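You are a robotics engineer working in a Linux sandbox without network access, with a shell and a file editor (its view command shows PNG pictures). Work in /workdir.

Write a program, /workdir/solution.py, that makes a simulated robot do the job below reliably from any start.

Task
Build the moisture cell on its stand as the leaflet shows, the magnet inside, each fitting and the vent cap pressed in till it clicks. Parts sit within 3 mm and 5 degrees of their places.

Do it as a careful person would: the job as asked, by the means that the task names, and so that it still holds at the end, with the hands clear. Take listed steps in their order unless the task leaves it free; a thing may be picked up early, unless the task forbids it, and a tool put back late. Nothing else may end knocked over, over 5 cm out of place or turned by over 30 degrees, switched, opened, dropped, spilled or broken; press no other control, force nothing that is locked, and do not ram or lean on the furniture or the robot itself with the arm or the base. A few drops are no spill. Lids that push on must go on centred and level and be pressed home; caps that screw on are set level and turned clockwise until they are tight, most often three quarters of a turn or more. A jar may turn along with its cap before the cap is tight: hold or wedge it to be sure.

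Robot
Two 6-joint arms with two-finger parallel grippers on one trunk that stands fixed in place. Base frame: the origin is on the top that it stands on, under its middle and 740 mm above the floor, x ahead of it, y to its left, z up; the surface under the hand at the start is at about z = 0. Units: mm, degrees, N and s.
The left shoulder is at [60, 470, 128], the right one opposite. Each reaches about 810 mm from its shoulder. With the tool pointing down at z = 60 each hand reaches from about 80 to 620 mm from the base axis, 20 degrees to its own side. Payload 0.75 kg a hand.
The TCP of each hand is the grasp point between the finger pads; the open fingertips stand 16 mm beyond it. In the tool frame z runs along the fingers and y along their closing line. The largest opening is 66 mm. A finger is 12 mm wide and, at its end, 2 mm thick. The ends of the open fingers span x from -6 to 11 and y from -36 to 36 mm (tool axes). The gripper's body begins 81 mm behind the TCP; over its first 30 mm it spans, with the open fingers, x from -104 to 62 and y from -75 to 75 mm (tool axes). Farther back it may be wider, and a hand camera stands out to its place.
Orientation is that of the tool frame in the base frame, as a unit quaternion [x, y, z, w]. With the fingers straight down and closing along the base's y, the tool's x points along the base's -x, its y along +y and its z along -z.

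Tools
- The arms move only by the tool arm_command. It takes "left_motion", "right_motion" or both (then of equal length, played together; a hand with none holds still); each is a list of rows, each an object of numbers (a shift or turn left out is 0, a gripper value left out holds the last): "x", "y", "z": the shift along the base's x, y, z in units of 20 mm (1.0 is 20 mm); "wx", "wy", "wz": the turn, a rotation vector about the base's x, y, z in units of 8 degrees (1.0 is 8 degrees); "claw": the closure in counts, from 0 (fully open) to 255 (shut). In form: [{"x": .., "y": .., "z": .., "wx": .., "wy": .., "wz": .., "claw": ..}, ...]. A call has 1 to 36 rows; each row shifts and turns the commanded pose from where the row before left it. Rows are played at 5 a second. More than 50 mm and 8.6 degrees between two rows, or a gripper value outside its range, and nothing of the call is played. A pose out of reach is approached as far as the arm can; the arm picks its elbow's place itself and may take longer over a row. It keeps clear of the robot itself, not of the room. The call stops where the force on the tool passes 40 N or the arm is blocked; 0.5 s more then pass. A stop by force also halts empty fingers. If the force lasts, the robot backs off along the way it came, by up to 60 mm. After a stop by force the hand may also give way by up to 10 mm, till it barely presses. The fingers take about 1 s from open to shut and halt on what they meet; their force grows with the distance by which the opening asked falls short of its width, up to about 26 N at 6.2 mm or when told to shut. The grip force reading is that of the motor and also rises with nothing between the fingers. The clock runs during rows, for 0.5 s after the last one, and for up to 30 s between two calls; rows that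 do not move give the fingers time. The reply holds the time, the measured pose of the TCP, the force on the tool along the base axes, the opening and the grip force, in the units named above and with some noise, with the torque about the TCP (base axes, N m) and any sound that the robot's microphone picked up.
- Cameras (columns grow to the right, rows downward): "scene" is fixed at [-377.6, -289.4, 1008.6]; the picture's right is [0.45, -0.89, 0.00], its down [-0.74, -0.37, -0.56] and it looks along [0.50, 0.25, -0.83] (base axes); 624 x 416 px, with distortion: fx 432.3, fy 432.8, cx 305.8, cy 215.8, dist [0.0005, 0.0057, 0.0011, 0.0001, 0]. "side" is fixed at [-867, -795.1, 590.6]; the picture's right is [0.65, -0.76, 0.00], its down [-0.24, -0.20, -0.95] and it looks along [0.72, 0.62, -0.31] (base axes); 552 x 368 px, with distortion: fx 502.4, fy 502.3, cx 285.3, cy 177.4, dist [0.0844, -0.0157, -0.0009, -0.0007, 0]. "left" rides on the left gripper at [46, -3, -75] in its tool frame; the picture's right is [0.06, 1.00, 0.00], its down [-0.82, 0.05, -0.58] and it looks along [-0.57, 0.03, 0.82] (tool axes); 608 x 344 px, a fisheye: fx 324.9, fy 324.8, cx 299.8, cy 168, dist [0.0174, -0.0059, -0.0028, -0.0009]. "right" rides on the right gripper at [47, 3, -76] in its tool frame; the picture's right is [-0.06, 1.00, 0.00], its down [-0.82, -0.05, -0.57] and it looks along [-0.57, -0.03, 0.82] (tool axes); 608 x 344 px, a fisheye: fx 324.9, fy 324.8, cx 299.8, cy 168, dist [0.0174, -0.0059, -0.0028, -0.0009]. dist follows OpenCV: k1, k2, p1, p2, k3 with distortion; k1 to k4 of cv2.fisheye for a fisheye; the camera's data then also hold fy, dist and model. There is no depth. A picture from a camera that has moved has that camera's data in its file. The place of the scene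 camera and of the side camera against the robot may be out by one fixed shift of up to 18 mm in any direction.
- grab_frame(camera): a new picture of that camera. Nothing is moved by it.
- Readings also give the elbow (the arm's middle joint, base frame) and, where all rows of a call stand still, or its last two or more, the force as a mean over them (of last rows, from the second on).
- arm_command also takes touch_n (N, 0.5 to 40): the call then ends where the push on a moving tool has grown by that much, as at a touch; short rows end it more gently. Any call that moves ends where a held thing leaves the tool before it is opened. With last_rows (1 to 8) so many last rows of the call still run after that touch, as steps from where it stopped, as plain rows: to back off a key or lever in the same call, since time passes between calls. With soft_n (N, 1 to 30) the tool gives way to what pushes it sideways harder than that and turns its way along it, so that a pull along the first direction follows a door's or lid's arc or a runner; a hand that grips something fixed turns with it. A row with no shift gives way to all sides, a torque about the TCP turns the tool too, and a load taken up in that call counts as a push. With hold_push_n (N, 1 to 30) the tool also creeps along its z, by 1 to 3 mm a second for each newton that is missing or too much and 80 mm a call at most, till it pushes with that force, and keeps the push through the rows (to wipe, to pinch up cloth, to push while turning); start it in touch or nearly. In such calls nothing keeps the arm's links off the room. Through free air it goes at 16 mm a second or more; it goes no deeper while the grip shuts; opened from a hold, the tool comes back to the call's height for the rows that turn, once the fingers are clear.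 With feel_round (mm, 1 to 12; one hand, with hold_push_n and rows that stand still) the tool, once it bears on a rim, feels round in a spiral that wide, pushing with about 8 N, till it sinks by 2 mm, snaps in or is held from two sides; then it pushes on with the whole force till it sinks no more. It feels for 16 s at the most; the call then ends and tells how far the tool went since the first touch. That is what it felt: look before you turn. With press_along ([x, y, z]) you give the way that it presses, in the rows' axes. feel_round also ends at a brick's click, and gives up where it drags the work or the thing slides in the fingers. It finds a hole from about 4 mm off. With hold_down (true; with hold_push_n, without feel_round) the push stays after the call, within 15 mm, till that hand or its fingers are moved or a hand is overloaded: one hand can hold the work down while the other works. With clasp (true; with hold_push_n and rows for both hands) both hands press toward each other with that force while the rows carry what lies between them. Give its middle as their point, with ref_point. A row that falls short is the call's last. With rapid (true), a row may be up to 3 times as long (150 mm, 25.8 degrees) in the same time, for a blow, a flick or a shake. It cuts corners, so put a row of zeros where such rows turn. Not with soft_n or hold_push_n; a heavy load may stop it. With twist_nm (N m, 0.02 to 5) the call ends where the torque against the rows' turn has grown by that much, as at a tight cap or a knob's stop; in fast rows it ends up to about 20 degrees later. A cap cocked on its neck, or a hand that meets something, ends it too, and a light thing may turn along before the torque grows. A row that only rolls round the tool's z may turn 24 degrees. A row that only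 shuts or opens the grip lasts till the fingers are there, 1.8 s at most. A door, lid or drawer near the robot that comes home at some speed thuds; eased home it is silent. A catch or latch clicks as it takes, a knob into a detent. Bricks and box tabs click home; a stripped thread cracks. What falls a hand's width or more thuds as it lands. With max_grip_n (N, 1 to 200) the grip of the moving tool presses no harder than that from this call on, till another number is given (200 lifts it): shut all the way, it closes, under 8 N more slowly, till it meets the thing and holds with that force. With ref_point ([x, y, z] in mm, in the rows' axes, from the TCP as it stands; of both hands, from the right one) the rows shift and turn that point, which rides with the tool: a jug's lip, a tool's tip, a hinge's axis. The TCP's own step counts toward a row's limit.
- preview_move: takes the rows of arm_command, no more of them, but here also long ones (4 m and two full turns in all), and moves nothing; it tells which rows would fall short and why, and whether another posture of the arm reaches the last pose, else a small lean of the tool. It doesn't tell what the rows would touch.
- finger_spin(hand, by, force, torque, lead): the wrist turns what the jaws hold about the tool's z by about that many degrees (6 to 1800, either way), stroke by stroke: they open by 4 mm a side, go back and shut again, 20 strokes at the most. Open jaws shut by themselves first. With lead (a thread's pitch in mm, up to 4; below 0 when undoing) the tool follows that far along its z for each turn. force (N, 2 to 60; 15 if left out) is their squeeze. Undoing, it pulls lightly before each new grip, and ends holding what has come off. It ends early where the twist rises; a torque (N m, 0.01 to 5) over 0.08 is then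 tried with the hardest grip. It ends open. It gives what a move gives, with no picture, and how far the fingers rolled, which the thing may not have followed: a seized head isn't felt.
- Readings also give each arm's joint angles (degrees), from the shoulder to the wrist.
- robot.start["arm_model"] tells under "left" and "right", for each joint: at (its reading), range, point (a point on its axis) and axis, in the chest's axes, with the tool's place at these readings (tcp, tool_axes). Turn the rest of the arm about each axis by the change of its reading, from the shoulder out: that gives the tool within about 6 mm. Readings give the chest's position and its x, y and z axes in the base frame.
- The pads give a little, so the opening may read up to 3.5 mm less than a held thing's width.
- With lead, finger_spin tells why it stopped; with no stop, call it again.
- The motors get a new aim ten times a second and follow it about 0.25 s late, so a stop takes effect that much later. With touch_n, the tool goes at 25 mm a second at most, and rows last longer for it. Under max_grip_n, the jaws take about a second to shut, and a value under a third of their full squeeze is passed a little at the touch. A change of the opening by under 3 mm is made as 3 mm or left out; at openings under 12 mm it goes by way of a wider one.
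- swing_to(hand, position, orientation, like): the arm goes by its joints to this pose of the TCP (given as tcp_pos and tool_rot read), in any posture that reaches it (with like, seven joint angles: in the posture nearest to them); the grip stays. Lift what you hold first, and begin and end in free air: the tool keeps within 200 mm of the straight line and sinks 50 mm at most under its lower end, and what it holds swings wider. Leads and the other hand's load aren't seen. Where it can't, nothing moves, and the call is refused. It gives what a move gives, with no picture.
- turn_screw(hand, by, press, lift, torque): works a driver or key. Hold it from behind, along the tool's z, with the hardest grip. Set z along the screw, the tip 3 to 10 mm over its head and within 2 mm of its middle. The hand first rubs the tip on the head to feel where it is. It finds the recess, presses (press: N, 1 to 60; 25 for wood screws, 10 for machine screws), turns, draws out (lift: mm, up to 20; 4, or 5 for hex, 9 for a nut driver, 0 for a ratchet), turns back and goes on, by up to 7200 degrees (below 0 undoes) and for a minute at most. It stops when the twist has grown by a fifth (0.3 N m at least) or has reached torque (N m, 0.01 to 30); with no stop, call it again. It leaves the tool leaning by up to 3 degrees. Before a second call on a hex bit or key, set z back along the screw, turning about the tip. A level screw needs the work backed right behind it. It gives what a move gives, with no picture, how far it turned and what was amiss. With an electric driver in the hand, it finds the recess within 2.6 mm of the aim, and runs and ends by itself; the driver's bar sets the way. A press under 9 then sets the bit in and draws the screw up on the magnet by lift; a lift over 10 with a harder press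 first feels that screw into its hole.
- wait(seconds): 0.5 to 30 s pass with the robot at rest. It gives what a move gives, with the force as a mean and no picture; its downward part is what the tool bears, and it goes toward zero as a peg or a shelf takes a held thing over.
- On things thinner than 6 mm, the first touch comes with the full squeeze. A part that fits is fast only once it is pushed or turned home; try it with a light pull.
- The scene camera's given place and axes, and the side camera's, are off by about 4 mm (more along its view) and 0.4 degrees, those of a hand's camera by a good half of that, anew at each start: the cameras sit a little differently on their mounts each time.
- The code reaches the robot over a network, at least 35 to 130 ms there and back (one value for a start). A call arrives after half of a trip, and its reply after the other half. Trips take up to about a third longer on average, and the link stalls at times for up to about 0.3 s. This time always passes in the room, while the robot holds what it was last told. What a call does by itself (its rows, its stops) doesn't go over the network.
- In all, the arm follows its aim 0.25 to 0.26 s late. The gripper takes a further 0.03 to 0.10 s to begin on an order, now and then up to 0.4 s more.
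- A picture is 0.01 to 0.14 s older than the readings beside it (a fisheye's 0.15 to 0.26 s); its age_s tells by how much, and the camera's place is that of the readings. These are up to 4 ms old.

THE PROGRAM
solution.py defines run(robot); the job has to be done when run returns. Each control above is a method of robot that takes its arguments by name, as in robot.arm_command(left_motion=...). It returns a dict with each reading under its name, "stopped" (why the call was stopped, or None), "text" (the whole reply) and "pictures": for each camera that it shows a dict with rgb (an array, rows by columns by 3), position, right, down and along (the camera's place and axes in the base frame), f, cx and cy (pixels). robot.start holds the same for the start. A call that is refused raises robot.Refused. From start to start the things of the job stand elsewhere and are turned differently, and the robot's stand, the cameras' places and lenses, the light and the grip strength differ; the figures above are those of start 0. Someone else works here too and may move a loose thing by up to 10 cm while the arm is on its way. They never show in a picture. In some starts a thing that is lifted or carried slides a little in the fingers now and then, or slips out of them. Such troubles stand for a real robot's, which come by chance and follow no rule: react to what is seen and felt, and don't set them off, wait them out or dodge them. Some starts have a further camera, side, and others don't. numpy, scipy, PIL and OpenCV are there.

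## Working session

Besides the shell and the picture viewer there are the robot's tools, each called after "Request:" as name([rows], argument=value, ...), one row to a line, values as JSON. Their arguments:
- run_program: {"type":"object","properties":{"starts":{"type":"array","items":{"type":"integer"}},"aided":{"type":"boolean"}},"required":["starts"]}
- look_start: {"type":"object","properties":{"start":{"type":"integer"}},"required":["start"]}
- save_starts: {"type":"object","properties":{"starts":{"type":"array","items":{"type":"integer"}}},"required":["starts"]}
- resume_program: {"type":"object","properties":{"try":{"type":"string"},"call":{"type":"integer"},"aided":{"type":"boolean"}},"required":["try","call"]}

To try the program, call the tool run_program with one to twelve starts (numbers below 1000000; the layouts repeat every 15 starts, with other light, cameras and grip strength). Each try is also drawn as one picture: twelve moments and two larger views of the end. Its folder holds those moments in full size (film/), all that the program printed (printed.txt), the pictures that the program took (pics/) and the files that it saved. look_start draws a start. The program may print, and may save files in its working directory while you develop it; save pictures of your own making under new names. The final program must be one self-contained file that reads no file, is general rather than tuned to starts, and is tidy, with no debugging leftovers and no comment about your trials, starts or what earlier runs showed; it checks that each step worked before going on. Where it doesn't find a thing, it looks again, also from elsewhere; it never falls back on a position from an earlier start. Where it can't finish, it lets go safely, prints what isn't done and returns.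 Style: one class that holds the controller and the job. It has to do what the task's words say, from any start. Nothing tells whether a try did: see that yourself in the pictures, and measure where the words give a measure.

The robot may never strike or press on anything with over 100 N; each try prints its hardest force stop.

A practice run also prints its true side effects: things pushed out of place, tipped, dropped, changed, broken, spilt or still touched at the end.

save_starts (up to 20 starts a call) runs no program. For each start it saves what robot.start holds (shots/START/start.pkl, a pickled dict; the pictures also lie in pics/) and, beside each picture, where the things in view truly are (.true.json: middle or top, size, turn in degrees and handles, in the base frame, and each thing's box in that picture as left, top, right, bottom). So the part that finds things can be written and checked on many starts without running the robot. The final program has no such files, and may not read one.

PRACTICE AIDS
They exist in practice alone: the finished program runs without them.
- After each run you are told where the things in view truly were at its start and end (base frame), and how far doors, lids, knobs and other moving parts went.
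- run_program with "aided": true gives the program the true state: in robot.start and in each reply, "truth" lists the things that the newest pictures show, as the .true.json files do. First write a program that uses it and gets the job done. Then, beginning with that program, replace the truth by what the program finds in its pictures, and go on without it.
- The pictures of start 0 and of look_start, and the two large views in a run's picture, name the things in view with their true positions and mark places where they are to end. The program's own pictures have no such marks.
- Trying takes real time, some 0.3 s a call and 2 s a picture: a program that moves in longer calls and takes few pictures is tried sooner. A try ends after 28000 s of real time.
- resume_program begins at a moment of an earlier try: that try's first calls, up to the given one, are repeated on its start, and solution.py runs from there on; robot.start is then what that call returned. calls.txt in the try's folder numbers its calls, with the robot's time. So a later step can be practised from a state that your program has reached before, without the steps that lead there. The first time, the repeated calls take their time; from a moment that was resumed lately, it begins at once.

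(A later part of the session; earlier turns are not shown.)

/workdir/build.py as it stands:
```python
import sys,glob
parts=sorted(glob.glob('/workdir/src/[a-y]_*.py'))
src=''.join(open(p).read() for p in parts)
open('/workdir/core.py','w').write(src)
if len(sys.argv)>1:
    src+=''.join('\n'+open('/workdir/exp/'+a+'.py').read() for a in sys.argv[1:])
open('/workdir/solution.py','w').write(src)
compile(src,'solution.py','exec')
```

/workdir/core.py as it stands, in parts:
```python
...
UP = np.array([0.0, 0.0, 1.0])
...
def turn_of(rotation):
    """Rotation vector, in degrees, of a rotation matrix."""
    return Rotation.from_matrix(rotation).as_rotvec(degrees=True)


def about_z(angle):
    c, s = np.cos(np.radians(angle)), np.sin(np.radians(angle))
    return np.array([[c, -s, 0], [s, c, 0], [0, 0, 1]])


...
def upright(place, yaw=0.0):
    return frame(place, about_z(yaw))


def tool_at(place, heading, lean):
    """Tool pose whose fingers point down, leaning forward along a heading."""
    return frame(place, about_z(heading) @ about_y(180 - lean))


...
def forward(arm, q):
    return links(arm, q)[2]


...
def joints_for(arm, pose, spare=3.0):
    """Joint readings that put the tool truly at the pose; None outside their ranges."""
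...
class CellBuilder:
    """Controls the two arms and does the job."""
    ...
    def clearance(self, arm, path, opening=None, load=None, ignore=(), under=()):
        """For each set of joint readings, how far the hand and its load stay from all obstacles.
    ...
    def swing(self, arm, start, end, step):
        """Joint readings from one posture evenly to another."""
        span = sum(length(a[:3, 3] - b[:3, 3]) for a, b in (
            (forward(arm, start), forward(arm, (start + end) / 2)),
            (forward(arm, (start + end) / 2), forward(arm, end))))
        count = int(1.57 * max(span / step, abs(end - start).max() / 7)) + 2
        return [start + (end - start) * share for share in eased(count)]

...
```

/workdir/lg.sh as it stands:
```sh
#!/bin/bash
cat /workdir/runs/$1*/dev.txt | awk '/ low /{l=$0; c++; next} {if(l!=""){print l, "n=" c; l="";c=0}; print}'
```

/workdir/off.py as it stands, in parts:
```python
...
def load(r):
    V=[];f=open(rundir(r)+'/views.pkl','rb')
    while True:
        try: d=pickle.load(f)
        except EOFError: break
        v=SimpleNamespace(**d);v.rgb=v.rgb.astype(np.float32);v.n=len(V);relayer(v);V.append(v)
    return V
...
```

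```bash
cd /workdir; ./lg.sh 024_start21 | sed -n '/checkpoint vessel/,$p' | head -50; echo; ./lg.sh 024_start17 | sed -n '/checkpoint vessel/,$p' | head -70
```

```text
== checkpoint vessel 97 t 209.3 real 266.74
  sight magnet [ 1.0  2.6  0.0] match 0.93 sight 1.0 view 32
  sight magnet [-1.0 -0.2  0.0] match 1.0 sight 1.0 view 33
  holder [(array([  78.5, -281.2]), 62, np.float64(0.63), np.float64(0.91)), (array([  79.0, -281.3]), -119, np.float64(0.43), np.float64(0.97))]
  confirm magnet [  89.3 -324.7    7.7] 68 0.95 over 3.74
no plan magnet None
  sight magnet [ 0.5  0.1  0.0] match 0.97 sight 1.0 view 34
  sight magnet [-1.1 -0.2  0.0] match 0.93 sight 1.0 view 35
  holder [(array([  78.7, -281.1]), 62, np.float64(0.65), np.float64(0.9)), (array([  79.1, -281.1]), -119, np.float64(0.43), np.float64(0.97))]
  confirm magnet [  89.4 -324.9    9.0] 68 0.95 over 5.03
no plan magnet None
  sight magnet [ 0.6 -0.4  0.0] match 1.0 sight 1.0 view 36
  sight magnet [-1.0  0.4  0.0] match 0.93 sight 1.0 view 37
  holder [(array([  78.6, -281.5]), 62, np.float64(0.61), np.float64(0.92)), (array([  79.2, -281.5]), -119, np.float64(0.49), np.float64(0.97))]
  confirm magnet [  89.5 -325.1    8.8] 68 0.95 over 4.78
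plan magnet right -14.11 [ 58.1 -24.9 159.6  18.8  47.1  80.3] lean 12.0 30
  sight magnet [ 0.1 -0.9  0.0] match 1.0 sight 1.0 view 38
       low [  5.1 -17.5 423.6] [-1.6  0.6  3.2] n=7
  TAKE FAILED
  sight magnet [ 0.3  0.6  0.0] match 0.93 sight 1.0 view 39
  sight magnet [-0.0 -0.5  0.0] match 0.93 sight 1.0 view 40
  holder [(array([  78.3, -282.1]), 61, np.float64(0.8), np.float64(0.91)), (array([  78.5, -281.9]), -119, np.float64(0.43), np.float64(0.91))]
  confirm magnet [  89.5 -325.3    6.4] 68 0.92 over 2.37
plan magnet right -13.74 [ 60.2 -25.3 159.6  18.9  46.9 -97.2] lean 12.0 30
  sight magnet [-0.3  0.0  0.0] match 1.0 sight 1.0 view 41
       low [ -0.7 -25.7 300.9] [ 3.3  0.9 -0.2] n=16
  TAKE FAILED
  sight magnet [ 0.5  0.2  0.0] match 1.0 sight 1.0 view 42
  sight magnet [-0.4 -0.5 -0.0] match 1.0 sight 1.0 view 43
  holder [(array([  78.3, -282.0]), 61, np.float64(0.71), np.float64(0.88)), (array([  78.5, -281.8]), -119, np.float64(0.39), np.float64(0.88))]
  confirm magnet [  89.6 -325.3    5.1] 67 1.0 over 1.12
plan magnet right -21.34 [ 57.8 -24.9 159.8  18.9  46.8  80.7] lean 12.0 30
  sight magnet [-0.5 -0.7  0.0] match 1.0 sight 1.0 view 44
       low [  7.5 -26.0 468.1] [ 1.4  2.9  0.4] n=11
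  TAKE FAILED
  sight magnet [ 0.9  0.8  0.0] match 1.0 sight 1.0 view 45
  sight magnet [-0.6 -0.4  0.0] match 0.93 sight 1.0 view 46
  holder [(array([  78.5, -282.2]), 61, np.float64(0.75), np.float64(0.91)), (array([  78.8, -282.2]), -119, np.float64(0.38), np.float64(0.91))]
  confirm magnet [  89.8 -325.5    3.8] 67 0.97 over -0.2
plan magnet right -23.87 [ 60.1 -25.0 159.7  19.0  46.5 -97.3] lean 12.0 30
  sight magnet [-0.7  0.7  0.0] match 1.0 sight 1.0 view 47
       low [  7.3 -26.9 357.9] [-1.7 -0.1  1.9] n=20
  TAKE FAILED

== checkpoint vessel 92 t 207.6 real 275.91
  sight magnet [-0.4  1.1  0.0] match 1.0 sight 1.0 view 32
  sight magnet [-0.2 -0.4  0.0] match 1.0 sight 1.0 view 33
  holder [(array([  27.8, -259.1]), 121, np.float64(0.85), np.float64(0.85)), (array([  27.9, -259.2]), -59, np.float64(0.51), np.float64(0.85))]
  confirm magnet [  13.6 -259.0   18.6] -174 1.0 over 2.6
plan magnet right 15.29 [103.1 -12.1 144.7   0.1  46.2 -85.7] lean 0.0 8
  sight magnet [-0.8 -0.5  0.0] match 1.0 sight 1.0 view 34
       low [-8.0 -0.2  4.8] [-0.3 -5.5 19.8] n=7
  grip miss [-0.8  0.1 -0.5  0.5  0.1 -0.6] moved [ 0.0  0.7  1.7 -0.2 -0.0 -0.1] op 7.2
  placing 12.61 7.0
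      T 114 magnet true-believed [ 5.1 -1.3  2.2] tilt 5 bel 0.31
  load 35 [ 1.0 -0.5  0.9 -0.0 -0.1  0.1] 0.25 0.23
       low [  0.6  -2.2 -17.2] [ 0.8  1.5  2.5] n=6
  magnet inside 36 [-10.0  -3.6   0.3   1.6   2.2  97.9] 0.83 1.0
== checkpoint magnet 128 t 300.6 real 352.07
  sight lid [ 0.4 -1.1  0.0] match 1.0 sight 0.96 view 37
  sight lid [-0.1  0.5  0.0] match 0.99 sight 1.0 view 38
  confirm lid [  98.8  287.1    1.2] -10 0.99 over 1.19
plan lid left 59.61 [-61.5 -12.1 142.6  -1.5  47.8  40.6] lean 0.0 24
  sight lid [-0.3  0.2 -0.0] match 1.0 sight 0.73 view 39
       low [ 0.7 -7.6 -2.6] [ 1.2 -0.3  2.9] n=6
  grip miss [-0.6  0.1  0.2 -0.2 -0.6  0.5] moved [ 0.6 -0.5  0.2  0.1  0.1 -0.0] op 22.8
   call 144 {} {'stopped': 'stopped in row 10 (left hand): the held thing left the tool; the commanded pose is now the measured one', 'stopped in row 10 (left hand)': 'the held thing left the tool; the commanded pose is now the measured one'}
  placing 29.91 0.0
  PUT BACK 0.0 [  90.0  240.0    0.0]
  LOST [  98.3  287.2   35.9]
  sight lid [-3.3  1.9  0.0] match 0.56 sight 0.95 view 40
  sight lid [-0.5 -0.2  0.0] match 0.49 sight 1.0 view 41
  sight lid [-3.0  1.3  0.0] match 0.56 sight 1.0 view 42
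  sight lid [-0.5  0.6  0.0] match 0.63 sight 0.94 view 43
  confirm lid [  95.1  289.3    1.2] 152 0.73 over 1.22
plan lid left 58.92 [-99.3 -27.3 154.9  -1.5  50.7  21.4] lean 0.0 24
  sight lid [-0.2 -1.0  0.0] match 0.64 sight 0.75 view 44
       low [ -0.7  -3.4 -10.1] [-0.4 -0.8  1.1] n=6
  grip miss [-0.3  0.1  1.0  0.0 -0.2  0.0] moved [ 0.7 -0.4  0.3  0.0  0.2 -0.0] op 0.0
  TAKE FAILED
  sight lid [ 0.2  0.6  0.0] match 0.77 sight 0.99 view 45
  sight lid [-0.7 -0.4  0.0] match 0.74 sight 1.0 view 46
  confirm lid [  94.7  288.8    1.4] 152 0.73 over 1.42
plan lid left 53.58 [-106.2   -4.9  140.2    3.6   68.7   11.0] lean 26.0 24
  sight lid [-0.5 -0.3 -0.0] match 0.63 sight 0.73 view 47
       low [ 1.1  3.3 -8.7] [-0.5 -1.2  1.8] n=6
  grip miss [-0.0 -0.0  0.9  0.2 -0.2  0.5] moved [ 0.2  0.3  0.7  0.1  0.1 -0.1] op 0.0
  TAKE FAILED
  sight lid [ 1.0  0.5  0.0] match 0.76 sight 1.0 view 48
  sight lid [-0.2  0.7 -0.0] match 0.76 sight 1.0 view 49
  confirm lid [  95.1  289.2    1.2] 151 0.74 over 1.24
plan lid left 53.17 [-106.2   -6.6  141.5    4.1   69.0 -168.2] lean 26.0 24
  sight lid [-1.3 -0.2 -0.0] match 0.67 sight 0.76 view 50
       low [  6.4   3.1 -13.5] [-1.7 -0.9  2.2] n=6
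  grip miss [ 0.2 -0.4  1.4 -0.1 -0.6 -0.3] moved [-0.2  0.1  0.4 -0.1 -0.1  0.0] op 0.0
  TAKE FAILED
  sight lid [ 1.4  0.3  0.0] match 0.76 sight 0.99 view 51
  sight lid [-0.4  0.6  0.0] match 0.76 sight 1.0 view 52
  confirm lid [  95.1  289.4    1.1] 151 0.75 over 1.09
plan lid left 48.92 [-99.3 -27.4 155.0  -1.5  50.7  21.6] lean 0.0 24
  sight lid [-0.3 -1.0  0.0] match 0.64 sight 0.75 view 53
       low [ 5.4  2.4 -4.7] [-0.3 -0.3  2.1] n=6
  grip miss [ 0.4  0.4  0.5  0.2  0.3  0.4] moved [ 0.8  0.9  0.5 -0.4  0.2 -0.0] op 0.0
  TAKE FAILED
  sight lid [ 0.4  0.5  0.0] match 0.77 sight 0.99 view 54
  sight lid [-0.6  0.2 -0.0] match 0.8 sight 0.85 view 55
  confirm lid [  95.0  288.8    0.1] 152 0.78 over 0.06
plan lid left 43.57 [-106.3   -5.0  140.5    3.9   68.4   11.3] lean 26.0 24
  sight lid [-0.5 -0.4 -0.0] match 0.65 sight 0.71 view 56
       low [ -5.1  -3.8 -13.7] [ 0.4 -1.3  1.9] n=6
  grip miss [-1.1 -0.1  1.0  0.6 -0.0 -0.2] moved [ 0.4 -0.3  1.1  0.4  0.1 -0.1] op 0.0
  TAKE FAILED
```

```bash
cd /workdir && ./lg.sh 024_start28 | sed -n '/checkpoint vessel/,/checkpoint magnet/p;/checkpoint drying/,$p' | cut -c1-220 | head -90
```

```text
== checkpoint vessel 94 t 209.3 real 271.33
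  sight magnet [ 0.2 -0.2  0.0] match 1.0 sight 1.0 view 32
  sight magnet [-1.2 -0.3  0.0] match 1.0 sight 1.0 view 33
  holder [(array([  69.1, -189.4]), 101, np.float64(0.83), np.float64(0.9)), (array([  69.1, -189.4]), -79, np.float64(0.54), np.float64(0.9))]
  confirm magnet [  35.2 -115.3    6.9] 179 1.0 over 2.94
plan magnet right 9.3 [ 94.0   7.0 125.6   0.5  34.6  -4.0] lean 12.0 30
  sight magnet [ 0.2 -0.4  0.0] match 0.7 sight 1.0 view 34
       low [-1.3 -4.9 -6.6] [ 0.2  1.1  2.2] n=6
  grip miss [ 0.7  0.3  0.5  0.4 -0.5 -0.5] moved [ 0.1  0.2  0.2 -0.2  0.1  0.0] op 28.8
  placing -inf 0.0
  PUT BACK 28.8 [ 150.0 -150.0    4.0]
      T 115 magnet true-believed [ 3.2  0.7 -1.3] tilt 180 bel 0.33
  load 35 [-0.0  0.8  1.4 -0.0 -0.1 -0.1] 1.0 0.6
       low [  7.6  21.3  11.4] [-0.4 -3.1 15.9] n=9
  sight magnet [ 0.9  2.3  0.0] match 1.0 sight 1.0 view 36
  sight magnet [-1.1  0.1  0.0] match 1.0 sight 1.0 view 37
  holder [(array([  68.3, -189.6]), 100, np.float64(0.71), np.float64(0.72)), (array([  70.0, -189.9]), -78, np.float64(0.59), np.float64(0.42))]
  confirm magnet [ 150.6 -147.9    6.0] 134 1.0 over 2.05
plan magnet right 36.46 [ 75.3  10.0 120.7  -1.2  48.5 -57.2] lean 0.0 8
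  sight magnet [-0.4 -0.1  0.0] match 1.0 sight 1.0 view 38
       low [ -3.1   2.4 -12.5] [-0.1  0.2  1.3] n=6
  grip miss [-0.4  0.1  1.3  0.1  0.2 -0.2] moved [ 0.9 -0.1  0.0  0.1  0.2  0.0] op 7.2
  placing 9.99 14.0
      T 153 magnet true-believed [ 3.0  0.7  0.1] tilt 179 bel 0.68
  load 39 [ 0.3  0.0  1.0 -0.0 -0.1 -0.1] 0.88 0.23
       low [ -3.6  -4.3 -64.5] [-0.4 -0.9  2.2] n=9
  magnet inside 40 [-7.5  2.1 -0.3  1.5  1.3 79.0] 0.93 1.0
== checkpoint magnet 170 t 364.3 real 383.1
== checkpoint drying tube 529 t 936.4 real 819.15
  sight vent cap [ 0.2  0.2  0.0] match 1.0 sight 1.0 view 75
  sight vent cap [-0.4 -0.0  0.0] match 1.0 sight 1.0 view 76
  holder [(array([185.7, -29.9]), 18, np.float64(0.12), np.float64(0.91)), (array([186.0, -29.7]), -162, np.float64(0.14), np.float64(0.92))]
  holder [(array([131.6, -36.4]), 0, np.float64(0.21), np.float64(0.91)), (array([128.8, -36.3]), 180, np.float64(0.25), np.float64(0.76))]
  confirm vent cap [184.8 -81.4   8.7] 54 1.0 over 0.67
plan vent cap right 29.27 [  78.0    8.3  140.3 -147.7   18.3  159.5] lean 48.0 24
  sight vent cap [-2.1 -2.4  0.0] match 1.0 sight 1.0 view 77
       low [  9.1 -16.9  -2.2] [ 0.9 -0.4  0.9] n=6
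  grip miss [ 1.0 -1.6 -0.7 -0.1 -0.2 -0.0] moved [ 0.6  0.2  0.2 -0.0  0.2 -0.1] op 22.1
  placing 24.61 0.0
  PUT BACK 22.1 [330.0 -90.0   8.0]
  LOST [184.3 -84.1  28.7]
  sight vent cap [-16.5  35.2   0.0] match 0.16 sight 1.0 view 78
  candidates vent cap [(0.6, [183.0, -134.0, 8.0])]
  sight vent cap [-0.2 -1.0 -0.0] match 0.97 sight 1.0 view 80
  sight vent cap [ 2.1 -1.2 -0.0] match 0.97 sight 1.0 view 81
  holder [(array([ 335.5,   21.6]), 165, np.float64(0.4), np.float64(0.68)), (array([ 335.5,   21.7]), -15, np.float64(0.3), np.float64(0.83))]
  holder [(array([ 109.8, -110.3]), 156, np.float64(0.09), np.float64(0.87)), (array([ 110.2, -108.9]), -24, np.float64(0.09), np.float64(0.92))]
  confirm vent cap [ 183.6 -133.9    2.8] -140 0.98 over -5.17
plan vent cap right 52.28 [ 75.0   6.1 125.6 -15.5  36.0  47.3] lean 15.0 24
  sight vent cap [-3.4 -0.8 -0.0] match 0.97 sight 1.0 view 82
       low [-6.9  6.7 -8.0] [-0.2  0.4  2.1] n=6
  grip miss [ 0.4  0.8  0.7 -0.7 -0.2  0.3] moved [-0.8 -0.6  0.6  0.3 -0.3 -0.0] op 22.6
  placing 25.3 0.0
      T 573 vent cap true-believed [ 2.7  2.1  0.7] tilt 179 bel 0.66
  load 83 [ 0.9  0.0  0.2 -0.0  0.1 -0.0] 0.56 0.56
  cell 83 [-0.0  0.4  0.0  0.0  0.0 -0.3] 0.68 0.89
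       low [  4.4   6.0  33.1] [ 1.1  6.5  5.1] n=10
  BLOCKED 3.31
      T 592 vent cap true-believed [ 1.1  2.4  1.1] tilt 178 bel 0.97
  load 84 [ 1.4  0.2  0.5 -0.0  0.1 -0.0] 0.56 0.56
  cell 84 [ 0.2 -0.4 -0.0  0.0  0.0 -0.3] 0.47 0.94
       low [  5.3   2.4  32.2] [ 2.8  7.4  5.4] n=10
  BLOCKED 3.22
      T 610 vent cap true-believed [ 1.7  2.2  0.7] tilt 179 bel 0.47
  load 85 [ 0.9 -0.0  0.4 -0.0  0.1 -0.0] 0.65 0.53
  cell 85 [ 0.0 -0.0 -0.0 -0.0  0.0 -0.4] 0.49 0.95
       low [-2.3  0.7 32.2] [ 1.8  6.4  7.0] n=12
  BLOCKED 3.22
      T 624 vent cap true-believed [ 1.8  2.2  0.6] tilt 179 bel 0.24
  load 86 [ 1.3  0.1  0.5  0.0  0.1 -0.0] 0.59 0.53
  cell 86 [ 0.1 -0.2  0.0 -0.0  0.0 -0.5] 0.5 0.97
       low [-1.6 -0.5 32.1] [ 1.2  6.4  5.8] n=11
  BLOCKED 3.21
      T 638 vent cap true-believed [ 1.6  1.9  1.4] tilt 179 bel 0.52
  load 87 [ 1.1  0.1  0.3 -0.0  0.1  0.0] 0.65 0.53
  cell 87 [ 0.3 -0.2  0.0  0.0  0.0 -0.2] 0.48 0.95
       low [-5.0 -3.4 33.6] [ 2.5  6.9  6.0] n=11
  BLOCKED 3.36
      T 654 vent cap true-believed [ 1.0  1.6  0.6] tilt 180 bel 0.18
  load 88 [ 0.8  0.4  0.6 -0.0  0.1 -0.0] 0.59 0.53
  cell 88 [ 0.0  0.0 -0.0  0.0 -0.0 -0.4] 0.48 0.91
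       low [ 1.4 -1.0 32.2] [ 3.0  6.1  5.4] n=11
  BLOCKED 3.22
      T 669 vent cap true-believed [ 1.8  1.6  0.7] tilt 179 bel 0.08
  load 89 [ 0.7 -0.2  0.3 -0.0  0.1  0.0] 0.61 0.56
  cell 89 [-0.1 -0.1 -0.0 -0.0  0.0 -0.4] 0.5 0.94
       low [ 3.0 -3.5 35.1] [ 2.8  6.4  5.6] n=11
  BLOCKED 3.51
  PUT BACK 22.6 [ 180.0 -150.0    8.0]
   call 688 {} {'stopped': 'stopped in row 32 (right hand): the held thing left the tool; the commanded pose is now the measured one', 'heard': 'thud', 'stopped in row 32 (right hand)': 'the held thing left the tool; the
```

```bash
cd /workdir && ./lg.sh 024_start28 | sed -n '/call 688/,$p' | cut -c1-200 | grep -v "holder\|load\|cell" | head -50; cat runs/024_start21/dev.txt | sed -n '/plan magnet right -14/,/TAKE FAILED/p'; grep -A14 -m1 -- "--- 130 " runs/024_start21/texts.txt | cut -c1-400; cat runs/024_start21/calls.txt | sed -n 120,135p | cut -c1-200
```

```text
   call 688 {} {'stopped': 'stopped in row 32 (right hand): the held thing left the tool; the commanded pose is now the measured one', 'heard': 'thud', 'stopped in row 32 (right hand)': 'the held thin
  LOST [ 179.2 -149.3   84.2]
  sight vent cap [ 14.2 -15.1  -0.0] match 1.0 sight 1.0 view 90
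  sight vent cap [ 0.9  0.7 -0.0] match 1.0 sight 1.0 view 91
  confirm vent cap [ 193.7 -163.7    5.2] -1 1.0 over -2.77
plan vent cap right 53.31 [ 75.6   6.8 124.6 -21.4  45.9  91.8] lean 15.0 24
  sight vent cap [-3.4 -0.1 -0.0] match 0.97 sight 1.0 view 92
       low [  3.0   8.4 -12.0] [ 1.7  0.2  2.1] n=7
  grip miss [ 0.2  0.8  1.2 -0.4 -0.4 -0.1] moved [ 0.5 -0.2  0.4 -0.0 -0.0 -0.2] op 22.1
  placing 25.17 0.0
      T 714 vent cap true-believed [ 3.4  3.7  1.0] tilt 180 bel 0.36
       low [  3.6   1.8  28.8] [ 0.6  5.8  5.9] n=12
  BLOCKED 2.88
      T 732 vent cap true-believed [ 3.1  4.4  1.5] tilt 179 bel 0.26
       low [ 4.8 -4.1 29.5] [ 1.8  4.4  5.6] n=10
  BLOCKED 2.95
      T 746 vent cap true-believed [ 2.9  3.6  1.5] tilt 179 bel 0.08
       low [ 2.6 -3.7 27.0] [ 2.2  4.7  6.2] n=11
press right [77.2 16.0 60.1 -1.5 91.2  3.8] 12.0
       low [   5.3    2.6  117.0] [ 0.6  6.2  6.1] n=4
       push 12 [169.3 -18.6 267.7] [ 0.3 -2.1 11.3]
       push 19 [169.3 -19.3 267.5] [ 0.5 -0.3 19.9]
       push 26 [169.2 -19.8 267.1] [ 0.1 -0.9 24.5]
       push 32 [169.1 -20.1 266.9] [-0.5 -2.2 30.2]
   call 779 {} {'stopped': 'stopped in row 5 (right hand): the force on the tool passed its limit at 40 N (the readings are from after the stop); the commanded pose is now the measured one', 'stopped 
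       push 38 [169.4 -20.1 267.4] [-0.6 -2.3 -0.8]
      T MOVED 780 arm_command vent cap [172.0 -12.0 257.0] -> [172.0  -9.0 256.0] tilt 180 yaw -79.0
press right [77.2 16.0 60.1 -1.5 91.2  3.8] 12.0
       low [ -0.2  -3.2 117.1] [ 0.7  1.8  7.0] n=4
       push 12 [168.3 -18.2 267.7] [-0.6 -2.4 13.0]
       push 19 [168.6 -18.2 267.7] [-0.9 -0.5 22.6]
       push 26 [169.3 -19.4 267.8] [-1.4 -2.0 28.2]
       push 32 [169.0 -18.7 267.7] [-1.0 -3.5 32.9]
   call 794 {} {'stopped': 'stopped in row 4 (right hand): the force on the tool passed its limit at 40 N (the readings are from after the stop); the commanded pose is now the measured one', 'stopped 
       push 38 [168.8 -18.6 268.1] [ 0.8  3.4  3.1]
      T MOVED 795 arm_command vent cap [172.0 -14.0 256.0] -> [171.0 -10.0 256.0] tilt 180 yaw -79.0
press right [77.2 16.0 60.1 -1.5 91.2  3.8] 12.0
       low [   1.1   13.2  115.8] [  2.2   4.5  10.5] n=4
       push 12 [169.1 -18.0 268.0] [-0.6 -3.7 18.3]
       push 19 [169.4 -17.6 267.9] [-0.9 -3.1 24.2]
       push 26 [169.4 -17.9 267.7] [ 0.9 -1.4 32.0]
       push 32 [169.3 -17.7 267.6] [ 0.3 -2.6 38.0]
   call 810 {} {'stopped': 'stopped in row 4 (right hand): the force on the tool passed its limit at 41 N (the readings are from after the stop); the commanded pose is now the measured one', 'stopped 
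       push 38 [169.4 -17.5 268.2] [ 0.0  1.4  3.4]
plan magnet right -14.11 [ 58.1 -24.9 159.6  18.8  47.1  80.3] lean 12.0 30
  sight magnet [ 0.1 -0.9  0.0] match 1.0 sight 1.0 view 38
       low [ 56.4 -38.6 469.9] [ 0.9  0.6  2.3]
       low [ 24.6 -27.3 458.8] [ 2.0  1.2  1.1]
       low [  4.4  -8.0 446.7] [-0.4  1.4  2.4]
       low [  7.4 -13.1 427.7] [-0.3  0.5  2.8]
       low [  6.4 -14.1 426.7] [-1.0  0.9  2.9]
       low [  6.4 -15.1 424.7] [-1.0  1.0  2.1]
       low [  5.1 -17.5 423.6] [-1.6  0.6  3.2]
  TAKE FAILED
--- 130 arm_command
time_s: 295.5
left_tcp_pos: [252.6, 474.3, 333.6]
left_tool_rot: [-0.011, 1.0, 0.021, 0.002]
left_ft_force: [0.3, -0.1, 0.6]
left_mean force: [0.24, -0.22, 0.11]
left_wrist_torque: [0.0, 0.06, 0.0]
left_opening: 14.0
left_grasp_force: 0.0
left_joint angles: [1.2, -27.7, 0.0, 95.8, -2.6, 111.7, 1.6]
left_elbow: [-27.0, 472.1, 421.2]
right_tcp_pos: [94.7, -338.5, 174.7]
right_tool_rot: [-0.624, 0.775, 0.0, -0.103]
right_ft_force: [-0.6, -1.7, -1.8]
right_mean force: [-0.33, -2.01, -2.21]
120 277.1 s arm_command
121 278.1 s arm_command
122 279.1 s arm_command
123 280.1 s arm_command
124 281.1 s arm_command
125 282.1 s arm_command
126 283.2 s arm_command
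127 285.8 s arm_command
128 287.2 s arm_command
129 289.0 s arm_command
130 295.5 s arm_command
131 295.6 s grab_frame
132 301.9 s arm_command
133 302.0 s grab_frame
134 308.0 s arm_command
135 318.4 s arm_command
```

View /workdir/runs/024_start28/film.png

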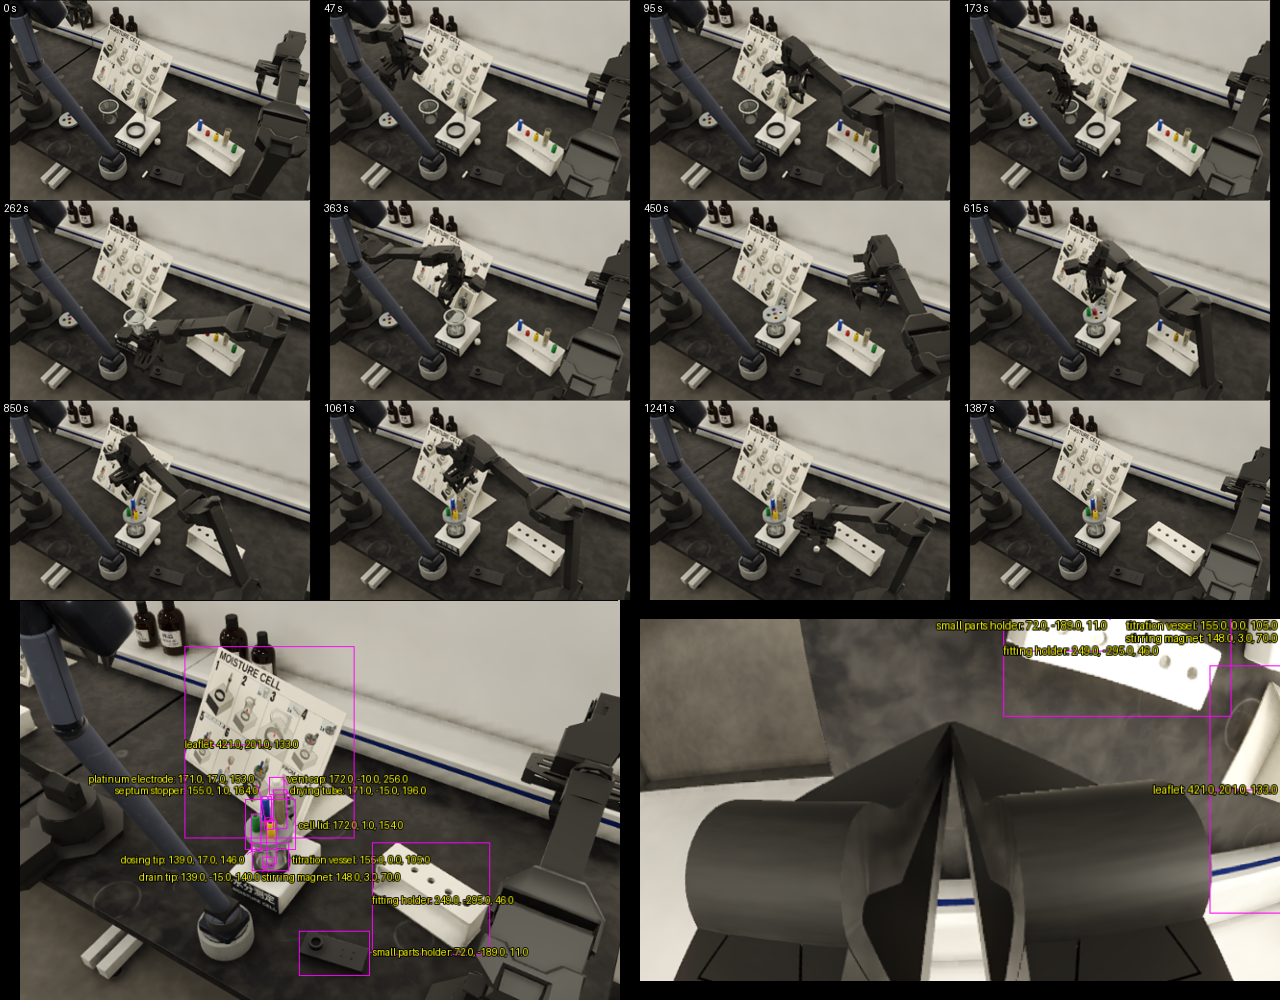

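```bash
cd /workdir && awk '/^--- 12[05] /,/^--- 12[16] /' runs/024_start21/texts.txt | grep -v "^left" | cut -c1-300; grep -ih "short\|reach\|itself" runs/02[1-4]*/texts.txt | sort | uniq -c | sort -rn | head; python3 - <<'E'
import pickle,numpy as np
np.set_printoptions(precision=1,suppress=True,linewidth=200)
f=open('/workdir/runs/024_start21/plays.pkl','rb')
while True:
    try: d=pickle.load(f)
    except EOFError: break
    if 112<=d['n']<=128 or 140<=d['n']<=160: print(d['n'],d['aim'],d['q'],d['read'][:3,3],d['F'])
E
grep -A22 -- "--- 144 " runs/024_start17/texts.txt | grep -v "^right" | cut -c1-200
```

```text
--- 120 arm_command
time_s: 277.1
right_tcp_pos: [98.2, -330.7, 67.2]
right_tool_rot: [0.303, 0.947, 0.029, -0.106]
right_ft_force: [0.9, 0.6, 2.3]
right_wrist_torque: [-0.1, 0.02, -0.06]
right_opening: 40.0
right_grasp_force: 0.1
right_joint angles: [57.1, -35.3, 0.0, 154.2, 14.4, 61.9, 85.7]
right_elbow: [-7.9, -575.2, 407.0]
right joints allow a turn about the tool's z of: [90.0, 0.0]
chest position: [-0.2, -0.1, 127.9]
chest axes: [[1.0, 0.0, 0.0], [0.0, 1.0, 0.0], [0.0, 0.0, 1.0]]
--- 121 arm_command
--- 125 arm_command
time_s: 282.1
right_tcp_pos: [93.6, -328.4, 62.7]
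right_tool_rot: [0.304, 0.945, 0.035, -0.117]
right_ft_force: [-1.0, 1.0, 2.1]
right_wrist_torque: [-0.09, 0.05, -0.04]
right_opening: 40.0
right_grasp_force: 0.0
right_joint angles: [57.1, -34.9, 0.0, 155.3, 16.4, 60.3, 84.5]
right_elbow: [-7.0, -573.0, 408.0]
right joints allow a turn about the tool's z of: [0.0, 0.0]
chest position: [-0.2, -0.1, 127.9]
chest axes: [[1.0, 0.0, 0.0], [0.0, 1.0, 0.0], [0.0, 0.0, 1.0]]
--- 126 arm_command
      1 right hand out of reach, approached as far as the arm can: row 3 (row 3: the arm would meet the robot's body; short by 7.0 mm and 0.0 degrees)
      1 right hand out of reach, approached as far as the arm can: row 1 (row 1: the arm would meet the robot's body; short by 12.0 mm and 2.0 degrees)
      1 right hand out of reach, approached as far as the arm can: row 1 (row 1: the arm would meet the robot's body; short by 10.0 mm and 2.0 degrees)
113 [ 54.6 -35.5 153.6  14.7  63.3  82.8] [ 55.6 -36.3 153.2  13.5  64.1  84.1] [ 102.4 -333.8   73.9] [0.4, 2.8, 1.5]
115 [ 58.1 -27.4 158.7  18.2  50.9  82. ] [ 56.5 -35.7 153.9  13.2  62.7  85.9] [ 101.5 -333.8   69. ] [1.1, -0.1, 1.8]
116 [ 59.1 -26.  160.1  19.6  49.5  80.6] [ 56.5 -35.7 153.9  13.2  62.7  85.9] [ 101.5 -333.9   68.8] [1.7, 0.0, 2.2]
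117 [ 60.1 -25.4 161.1  20.3  49.2  79.4] [ 56.5 -35.7 154.   13.2  62.7  85.9] [ 101.4 -333.9   68.7] [0.6, -0.5, 1.9]
118 [ 60.7 -25.4 161.1  20.3  49.2  79.4] [ 57.1 -35.5 154.   13.2  62.6  86. ] [ 100.2 -333.7   68. ] [1.2, -0.2, 1.6]
119 [ 60.7 -25.4 161.1  20.3  49.2  79.4] [ 57.1 -35.4 154.   13.1  62.6  86. ] [ 100.1 -333.8   67.9] [0.93, -0.65, 1.41]
120 [ 60.7 -25.1 161.5  21.8  48.3  78.5] [ 57.1 -35.3 154.2  14.3  61.8  85.7] [  98.2 -330.7   67.2] [0.9, 0.6, 2.3]
121 [ 60.7 -24.7 161.8  23.4  47.7  77.6] [ 57.3 -35.3 154.6  15.2  61.4  85.7] [  95.2 -329.6   66.1] [2.0, 1.2, 1.1]
122 [ 60.7 -24.3 162.1  24.3  46.9  77. ] [ 57.3 -35.1 154.9  16.3  60.8  85.1] [  93.4 -327.7   64.9] [-0.4, 1.4, 2.4]
123 [ 60.7 -23.9 162.5  24.6  46.1  76.7] [ 57.2 -34.9 155.2  16.2  60.3  84.8] [  93.7 -328.2   63. ] [-0.3, 0.5, 2.8]
124 [ 60.7 -23.5 162.8  25.1  45.3  76.3] [ 57.3 -35.  155.2  16.2  60.3  84.8] [  93.6 -328.3   62.9] [-1.0, 0.9, 2.9]
125 [ 60.7 -23.1 163.2  25.5  44.4  75.9] [ 57.2 -34.9 155.3  16.2  60.2  84.7] [  93.6 -328.4   62.7] [-1.0, 1.0, 2.1]
126 [ 60.7 -22.7 163.5  25.9  43.6  75.5] [ 57.1 -34.8 155.3  16.3  60.3  84.6] [  93.5 -328.6   62.6] [-1.6, 0.6, 3.2]
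127 [ 60.7 -25.4 161.1  20.3  49.2  79.4] [ 56.9 -35.8 152.4  12.9  64.9  85.6] [ 101.3 -332.6   76. ] [0.4, -0.1, 2.7]
128 [ 55.5 -32.4 155.9  18.1  61.9  78.6] [ 52.5 -37.9 146.7  13.1  74.4  82.6] [ 108.8 -334.8  109.7] [-0.8, 1.1, -2.5]
140 [ 63.1 -25.6 160.9  19.   49.  -93.1] [ 51.3 -29.5 150.2  17.4  69.2 -98.7] [  99.1 -332.    75.8] [0.4, -0.5, 2.0]
141 [ 63.1 -25.5 160.9  19.2  49.  -93.1] [ 51.2 -29.6 150.3  17.5  69.1 -98.6] [  98.9 -332.1   75.7] [1.1, 0.7, 2.0]
142 [ 63.1 -25.5 160.9  19.3  49.  -93.1] [ 51.2 -29.7 150.3  17.5  69.1 -98.6] [  98.8 -332.2   75.6] [1.3, 0.1, 1.4]
143 [ 63.1 -25.1 161.2  20.9  48.1 -94.1] [ 51.2 -29.3 150.5  18.6  68.9 -98.8] [  96.1 -330.3   74.9] [2.4, 0.5, 2.4]
144 [ 63.1 -24.7 161.5  22.5  47.2 -94.9] [ 51.3 -29.2 151.1  19.9  67.7 -98.7] [  94.  -327.1   72.8] [0.6, 0.2, 1.8]
145 [ 63.2 -24.3 161.9  24.   46.3 -95.7] [ 51.1 -29.1 151.5  20.9  67.3 -99.5] [  91.8 -325.7   71.7] [-0.2, 0.7, 2.7]
146 [ 63.2 -23.9 162.2  25.   45.3 -96.3] [ 51.1 -28.9 151.7  21.5  67.  -99.6] [  90.5 -324.8   70.7] [0.3, 1.8, 1.0]
147 [ 63.2 -23.5 162.5  25.6  44.2 -96.8] [ 51.1 -28.7 152.   21.8  65.8 -99.5] [  91.9 -322.5   69. ] [0.6, 0.1, 2.2]
148 [ 63.2 -23.1 162.8  26.1  43.7 -97.2] [ 51.1 -28.8 152.3  22.   65.5 -99.7] [  90.9 -323.1   67.7] [-0.1, 0.1, 1.7]
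149 [ 63.2 -22.7 163.1  26.5  42.9 -97.6] [ 51.2 -28.3 152.6  22.2  65.  -99.9] [  90.4 -323.2   65.5] [-0.6, -0.1, 1.9]
150 [ 63.2 -22.3 163.4  26.9  42.  -98. ] [  50.7  -28.2  153.    22.6   64.5 -100.5] [  90.5 -323.6   63.4] [-0.7, 1.0, 2.6]
151 [ 63.2 -21.8 163.7  27.3  41.  -98.5] [  50.9  -28.   153.5   22.7   63.4 -101. ] [  90.4 -323.5   60.5] [-0.7, 0.6, 1.5]
152 [ 63.2 -21.4 164.   27.8  40.1 -98.9] [  50.9  -27.9  153.8   22.7   62.6 -101. ] [  91.  -323.2   58.7] [1.1, 1.2, 2.1]
153 [ 63.2 -20.9 164.3  28.2  39.3 -99.4] [  50.3  -27.6  154.3   23.1   62.1 -101.7] [  91.2 -323.8   56.3] [-0.8, 0.8, 2.3]
154 [  63.2  -20.5  164.6   28.8   38.4 -100. ] [  50.3  -27.2  154.4   23.3   61.5 -101.8] [  91.7 -323.2   54.8] [-0.4, 1.2, 1.9]
155 [  63.2  -20.   164.9   29.4   37.6 -100.5] [  50.3  -27.3  154.8   23.3   61.  -101.7] [  91.1 -324.2   52.9] [2.5, 1.2, 0.6]
156 [  63.2  -19.5  165.2   30.    36.7 -101.1] [  50.5  -27.3  154.9   23.3   60.8 -101.2] [  90.9 -324.1   52.5] [3.4, 1.3, -0.2]
157 [  63.2  -19.   165.5   30.6   35.7 -101.6] [  50.5  -27.3  155.    23.3   60.8 -101.2] [  90.8 -324.3   52.4] [3.3, 1.5, -0.1]
158 [  63.2  -18.5  165.8   31.3   34.7 -102.2] [  50.6  -27.3  155.    23.3   60.8 -101.2] [  90.6 -324.3   52.2] [3.3, 0.9, -0.2]
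159 [ 63.1 -26.1 160.9  19.2  49.  -93.1] [ 50.8 -29.9 149.   17.7  71.6 -99. ] [  98.4 -332.1   83.2] [3.3, 3.4, 1.0]
160 [ 58.5 -33.1 155.8  17.1  61.7 -93.9] [ 47.8 -32.3 142.7  17.1  81.  -99.5] [ 107.4 -331.4  120.9] [3.2, 0.8, 1.4]
--- 144 arm_command
time_s: 333.4
left_tcp_pos: [164.9, 266.1, 74.2]
left_tool_rot: [0.775, 0.631, -0.017, 0.016]
left_ft_force: [-0.1, -0.6, 0.5]
left_wrist_torque: [0.03, 0.0, 0.01]
left_opening: 0.0
left_grasp_force: 19.8
left_joint angles: [61.5, -17.4, 0.0, 139.3, 1.8, 56.1, -41.2]
left_elbow: [43.9, 499.0, 432.1]
left joints allow a turn about the tool's z of: [130.0, -210.0]
chest position: [0.0, 0.2, 127.9]
chest axes: [[1.0, 0.0, 0.0], [0.0, 1.0, 0.0], [0.0, 0.0, 1.0]]
stopped in row 10 (left hand): the held thing left the tool; the commanded pose is now the measured one
--- 145 arm_command
```

```bash
cd /workdir
cat > exp/prev.py <<'E'
def run(robot):
    b=CellBuilder(robot);dice=np.random.default_rng(int(robot.start['right_tcp_pos'][0]*10)%1000);out=[]
    for side in ('right','left'):
      arm=b.arms[side];sg=1 if side=='right' else -1;n=0
      while n<(260 if side=='right' else 100):
        if dice.random()<.65: r,a=dice.uniform(110,260),dice.uniform(-10,130)*sg;p=arm.shoulder*[1,1,0]+about_z(a)[:,0]*r+UP*dice.choice([18,25,60,120,200])
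        else: p=about_z(dice.uniform(-110,10)*sg)[:,0]*dice.uniform(80,190)+UP*dice.choice([18,25,90,150,250,330])
        T=tool_at(p,dice.uniform(0,360),dice.choice([0,0,12,24,36,-12,-24]));q=joints_for(arm,T,5)
        if q is None: continue
        b.things={'rack':upright((3000,0,0)),'leaflet':upright((3000,0,0))}
        c=b.clearance(arm,[q],40,ignore=['bench'])[0]
        if not -5<c<45 or b.clearance(arm,[q],40,ignore=['robot'],under=['bench'])[0]<3: continue
        mid=np.array([q[0],-20,100,0,90,q[5]]);path=b.swing(arm,arm.joints,mid,400)[::3]+[mid]+b.swing(arm,mid,q,100)[1::2]+[q]
        rows,last=[],arm.aim
        for aim in [forward(arm,x) for x in path]:
            v=np.r_[(aim[:3,3]-last[:3,3])/20,turn_of(aim[:3,:3]@last[:3,:3].T)/8];rows.append(dict(zip(('x','y','z','wx','wy','wz'),map(float,v))));last=aim
        try: rep=robot.preview_move(**{side+'_motion':rows})
        except robot.Refused as e: print('refused',e);n+=1;continue
        n+=1;out.append((side,q,T,c,len(rows),rep['text']))
        if n<3 and side=='right': print({k:v for k,v in rep.items()})
    pickle.dump(out,open('prev.pkl','wb'))
E
python3 build.py dev prev && python3 lint.py | grep -v never
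```

```text
(no output)
```

Request:
run_program(starts=[6])

```text
start 6: the program ran to its end; ended at 29 s after 360 calls; force stops 0; side effects: none; picture: runs/025_start6/film.png
truly, at the start (base frame, mm): titration vessel middle [148.0, 192.0, 43.0], turned 121.0 degrees; cell lid middle [6.0, 208.0, 14.0], turned -90.0 degrees; stirring magnet middle [88.0, -323.0, 4.0], turned 68.0 degrees; septum stopper middle [257.0, -169.0, 96.0], turned 124.0 degrees; dosing tip middle [320.0, -263.0, 78.0], turned 124.0 degrees; drain tip middle [278.0, -200.0, 72.0], turned 124.0 degrees; platinum electrode middle [235.0, -138.0, 85.0], turned 124.0 degrees; drying tube middle [299.0, -231.0, 128.0], turned 124.0 degrees; vent cap middle [20.0, -135.0, 12.0], turned -36.0 degrees; leaflet middle [357.0, 359.0, 133.0], turned -101.0 degrees; fitting holder middle [278.0, -200.0, 46.0], turned -56.0 degrees; small parts holder middle [77.0, -280.0, 11.0], turned -119.0 degrees; bottle cap middle [725.0, 507.0, 227.0], turned -93.0 degrees
truly, at the end (base frame, mm): titration vessel middle [148.0, 192.0, 43.0], turned 121.0 degrees; cell lid middle [6.0, 208.0, 14.0], turned -90.0 degrees; stirring magnet middle [88.0, -323.0, 4.0], turned 68.0 degrees; septum stopper middle [257.0, -169.0, 96.0], turned 124.0 degrees; dosing tip middle [320.0, -263.0, 78.0], turned 124.0 degrees; drain tip middle [278.0, -200.0, 72.0], turned 124.0 degrees; platinum electrode middle [235.0, -138.0, 85.0], turned 124.0 degrees; drying tube middle [299.0, -231.0, 128.0], turned 124.0 degrees; vent cap middle [20.0, -135.0, 12.0], turned -36.0 degrees; leaflet middle [357.0, 359.0, 133.0], turned -101.0 degrees; fitting holder middle [278.0, -200.0,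 46.0], turned -56.0 degrees; small parts holder middle [77.0, -280.0, 11.0], turned -119.0 degrees; bottle cap middle [725.0, 507.0, 227.0], turned -93.0 degrees
{'stopped': None, 'text': 'every row is in reach', 'every row is in reach': '', 'pictures': {}}
{'stopped': None, 'text': "right hand would fall short: row 15, 16 (row 15: the arm would meet the robot's body; short by 19.0 mm and 1.0 degrees; no clear posture reaches the last pose from here; it does with the tool turned by [-6.0, 14.0, 0.0] degrees about the base axes)", 'right hand would fall short': "row 15, 16 (row 15: the arm would meet the robot's body; short by 19.0 mm and 1.0 degrees; no clear posture reaches the last pose from here; it does with the tool turned by [-6.0, 14.0, 0.0] degrees about the base axes)", 'pictures': {}}
```

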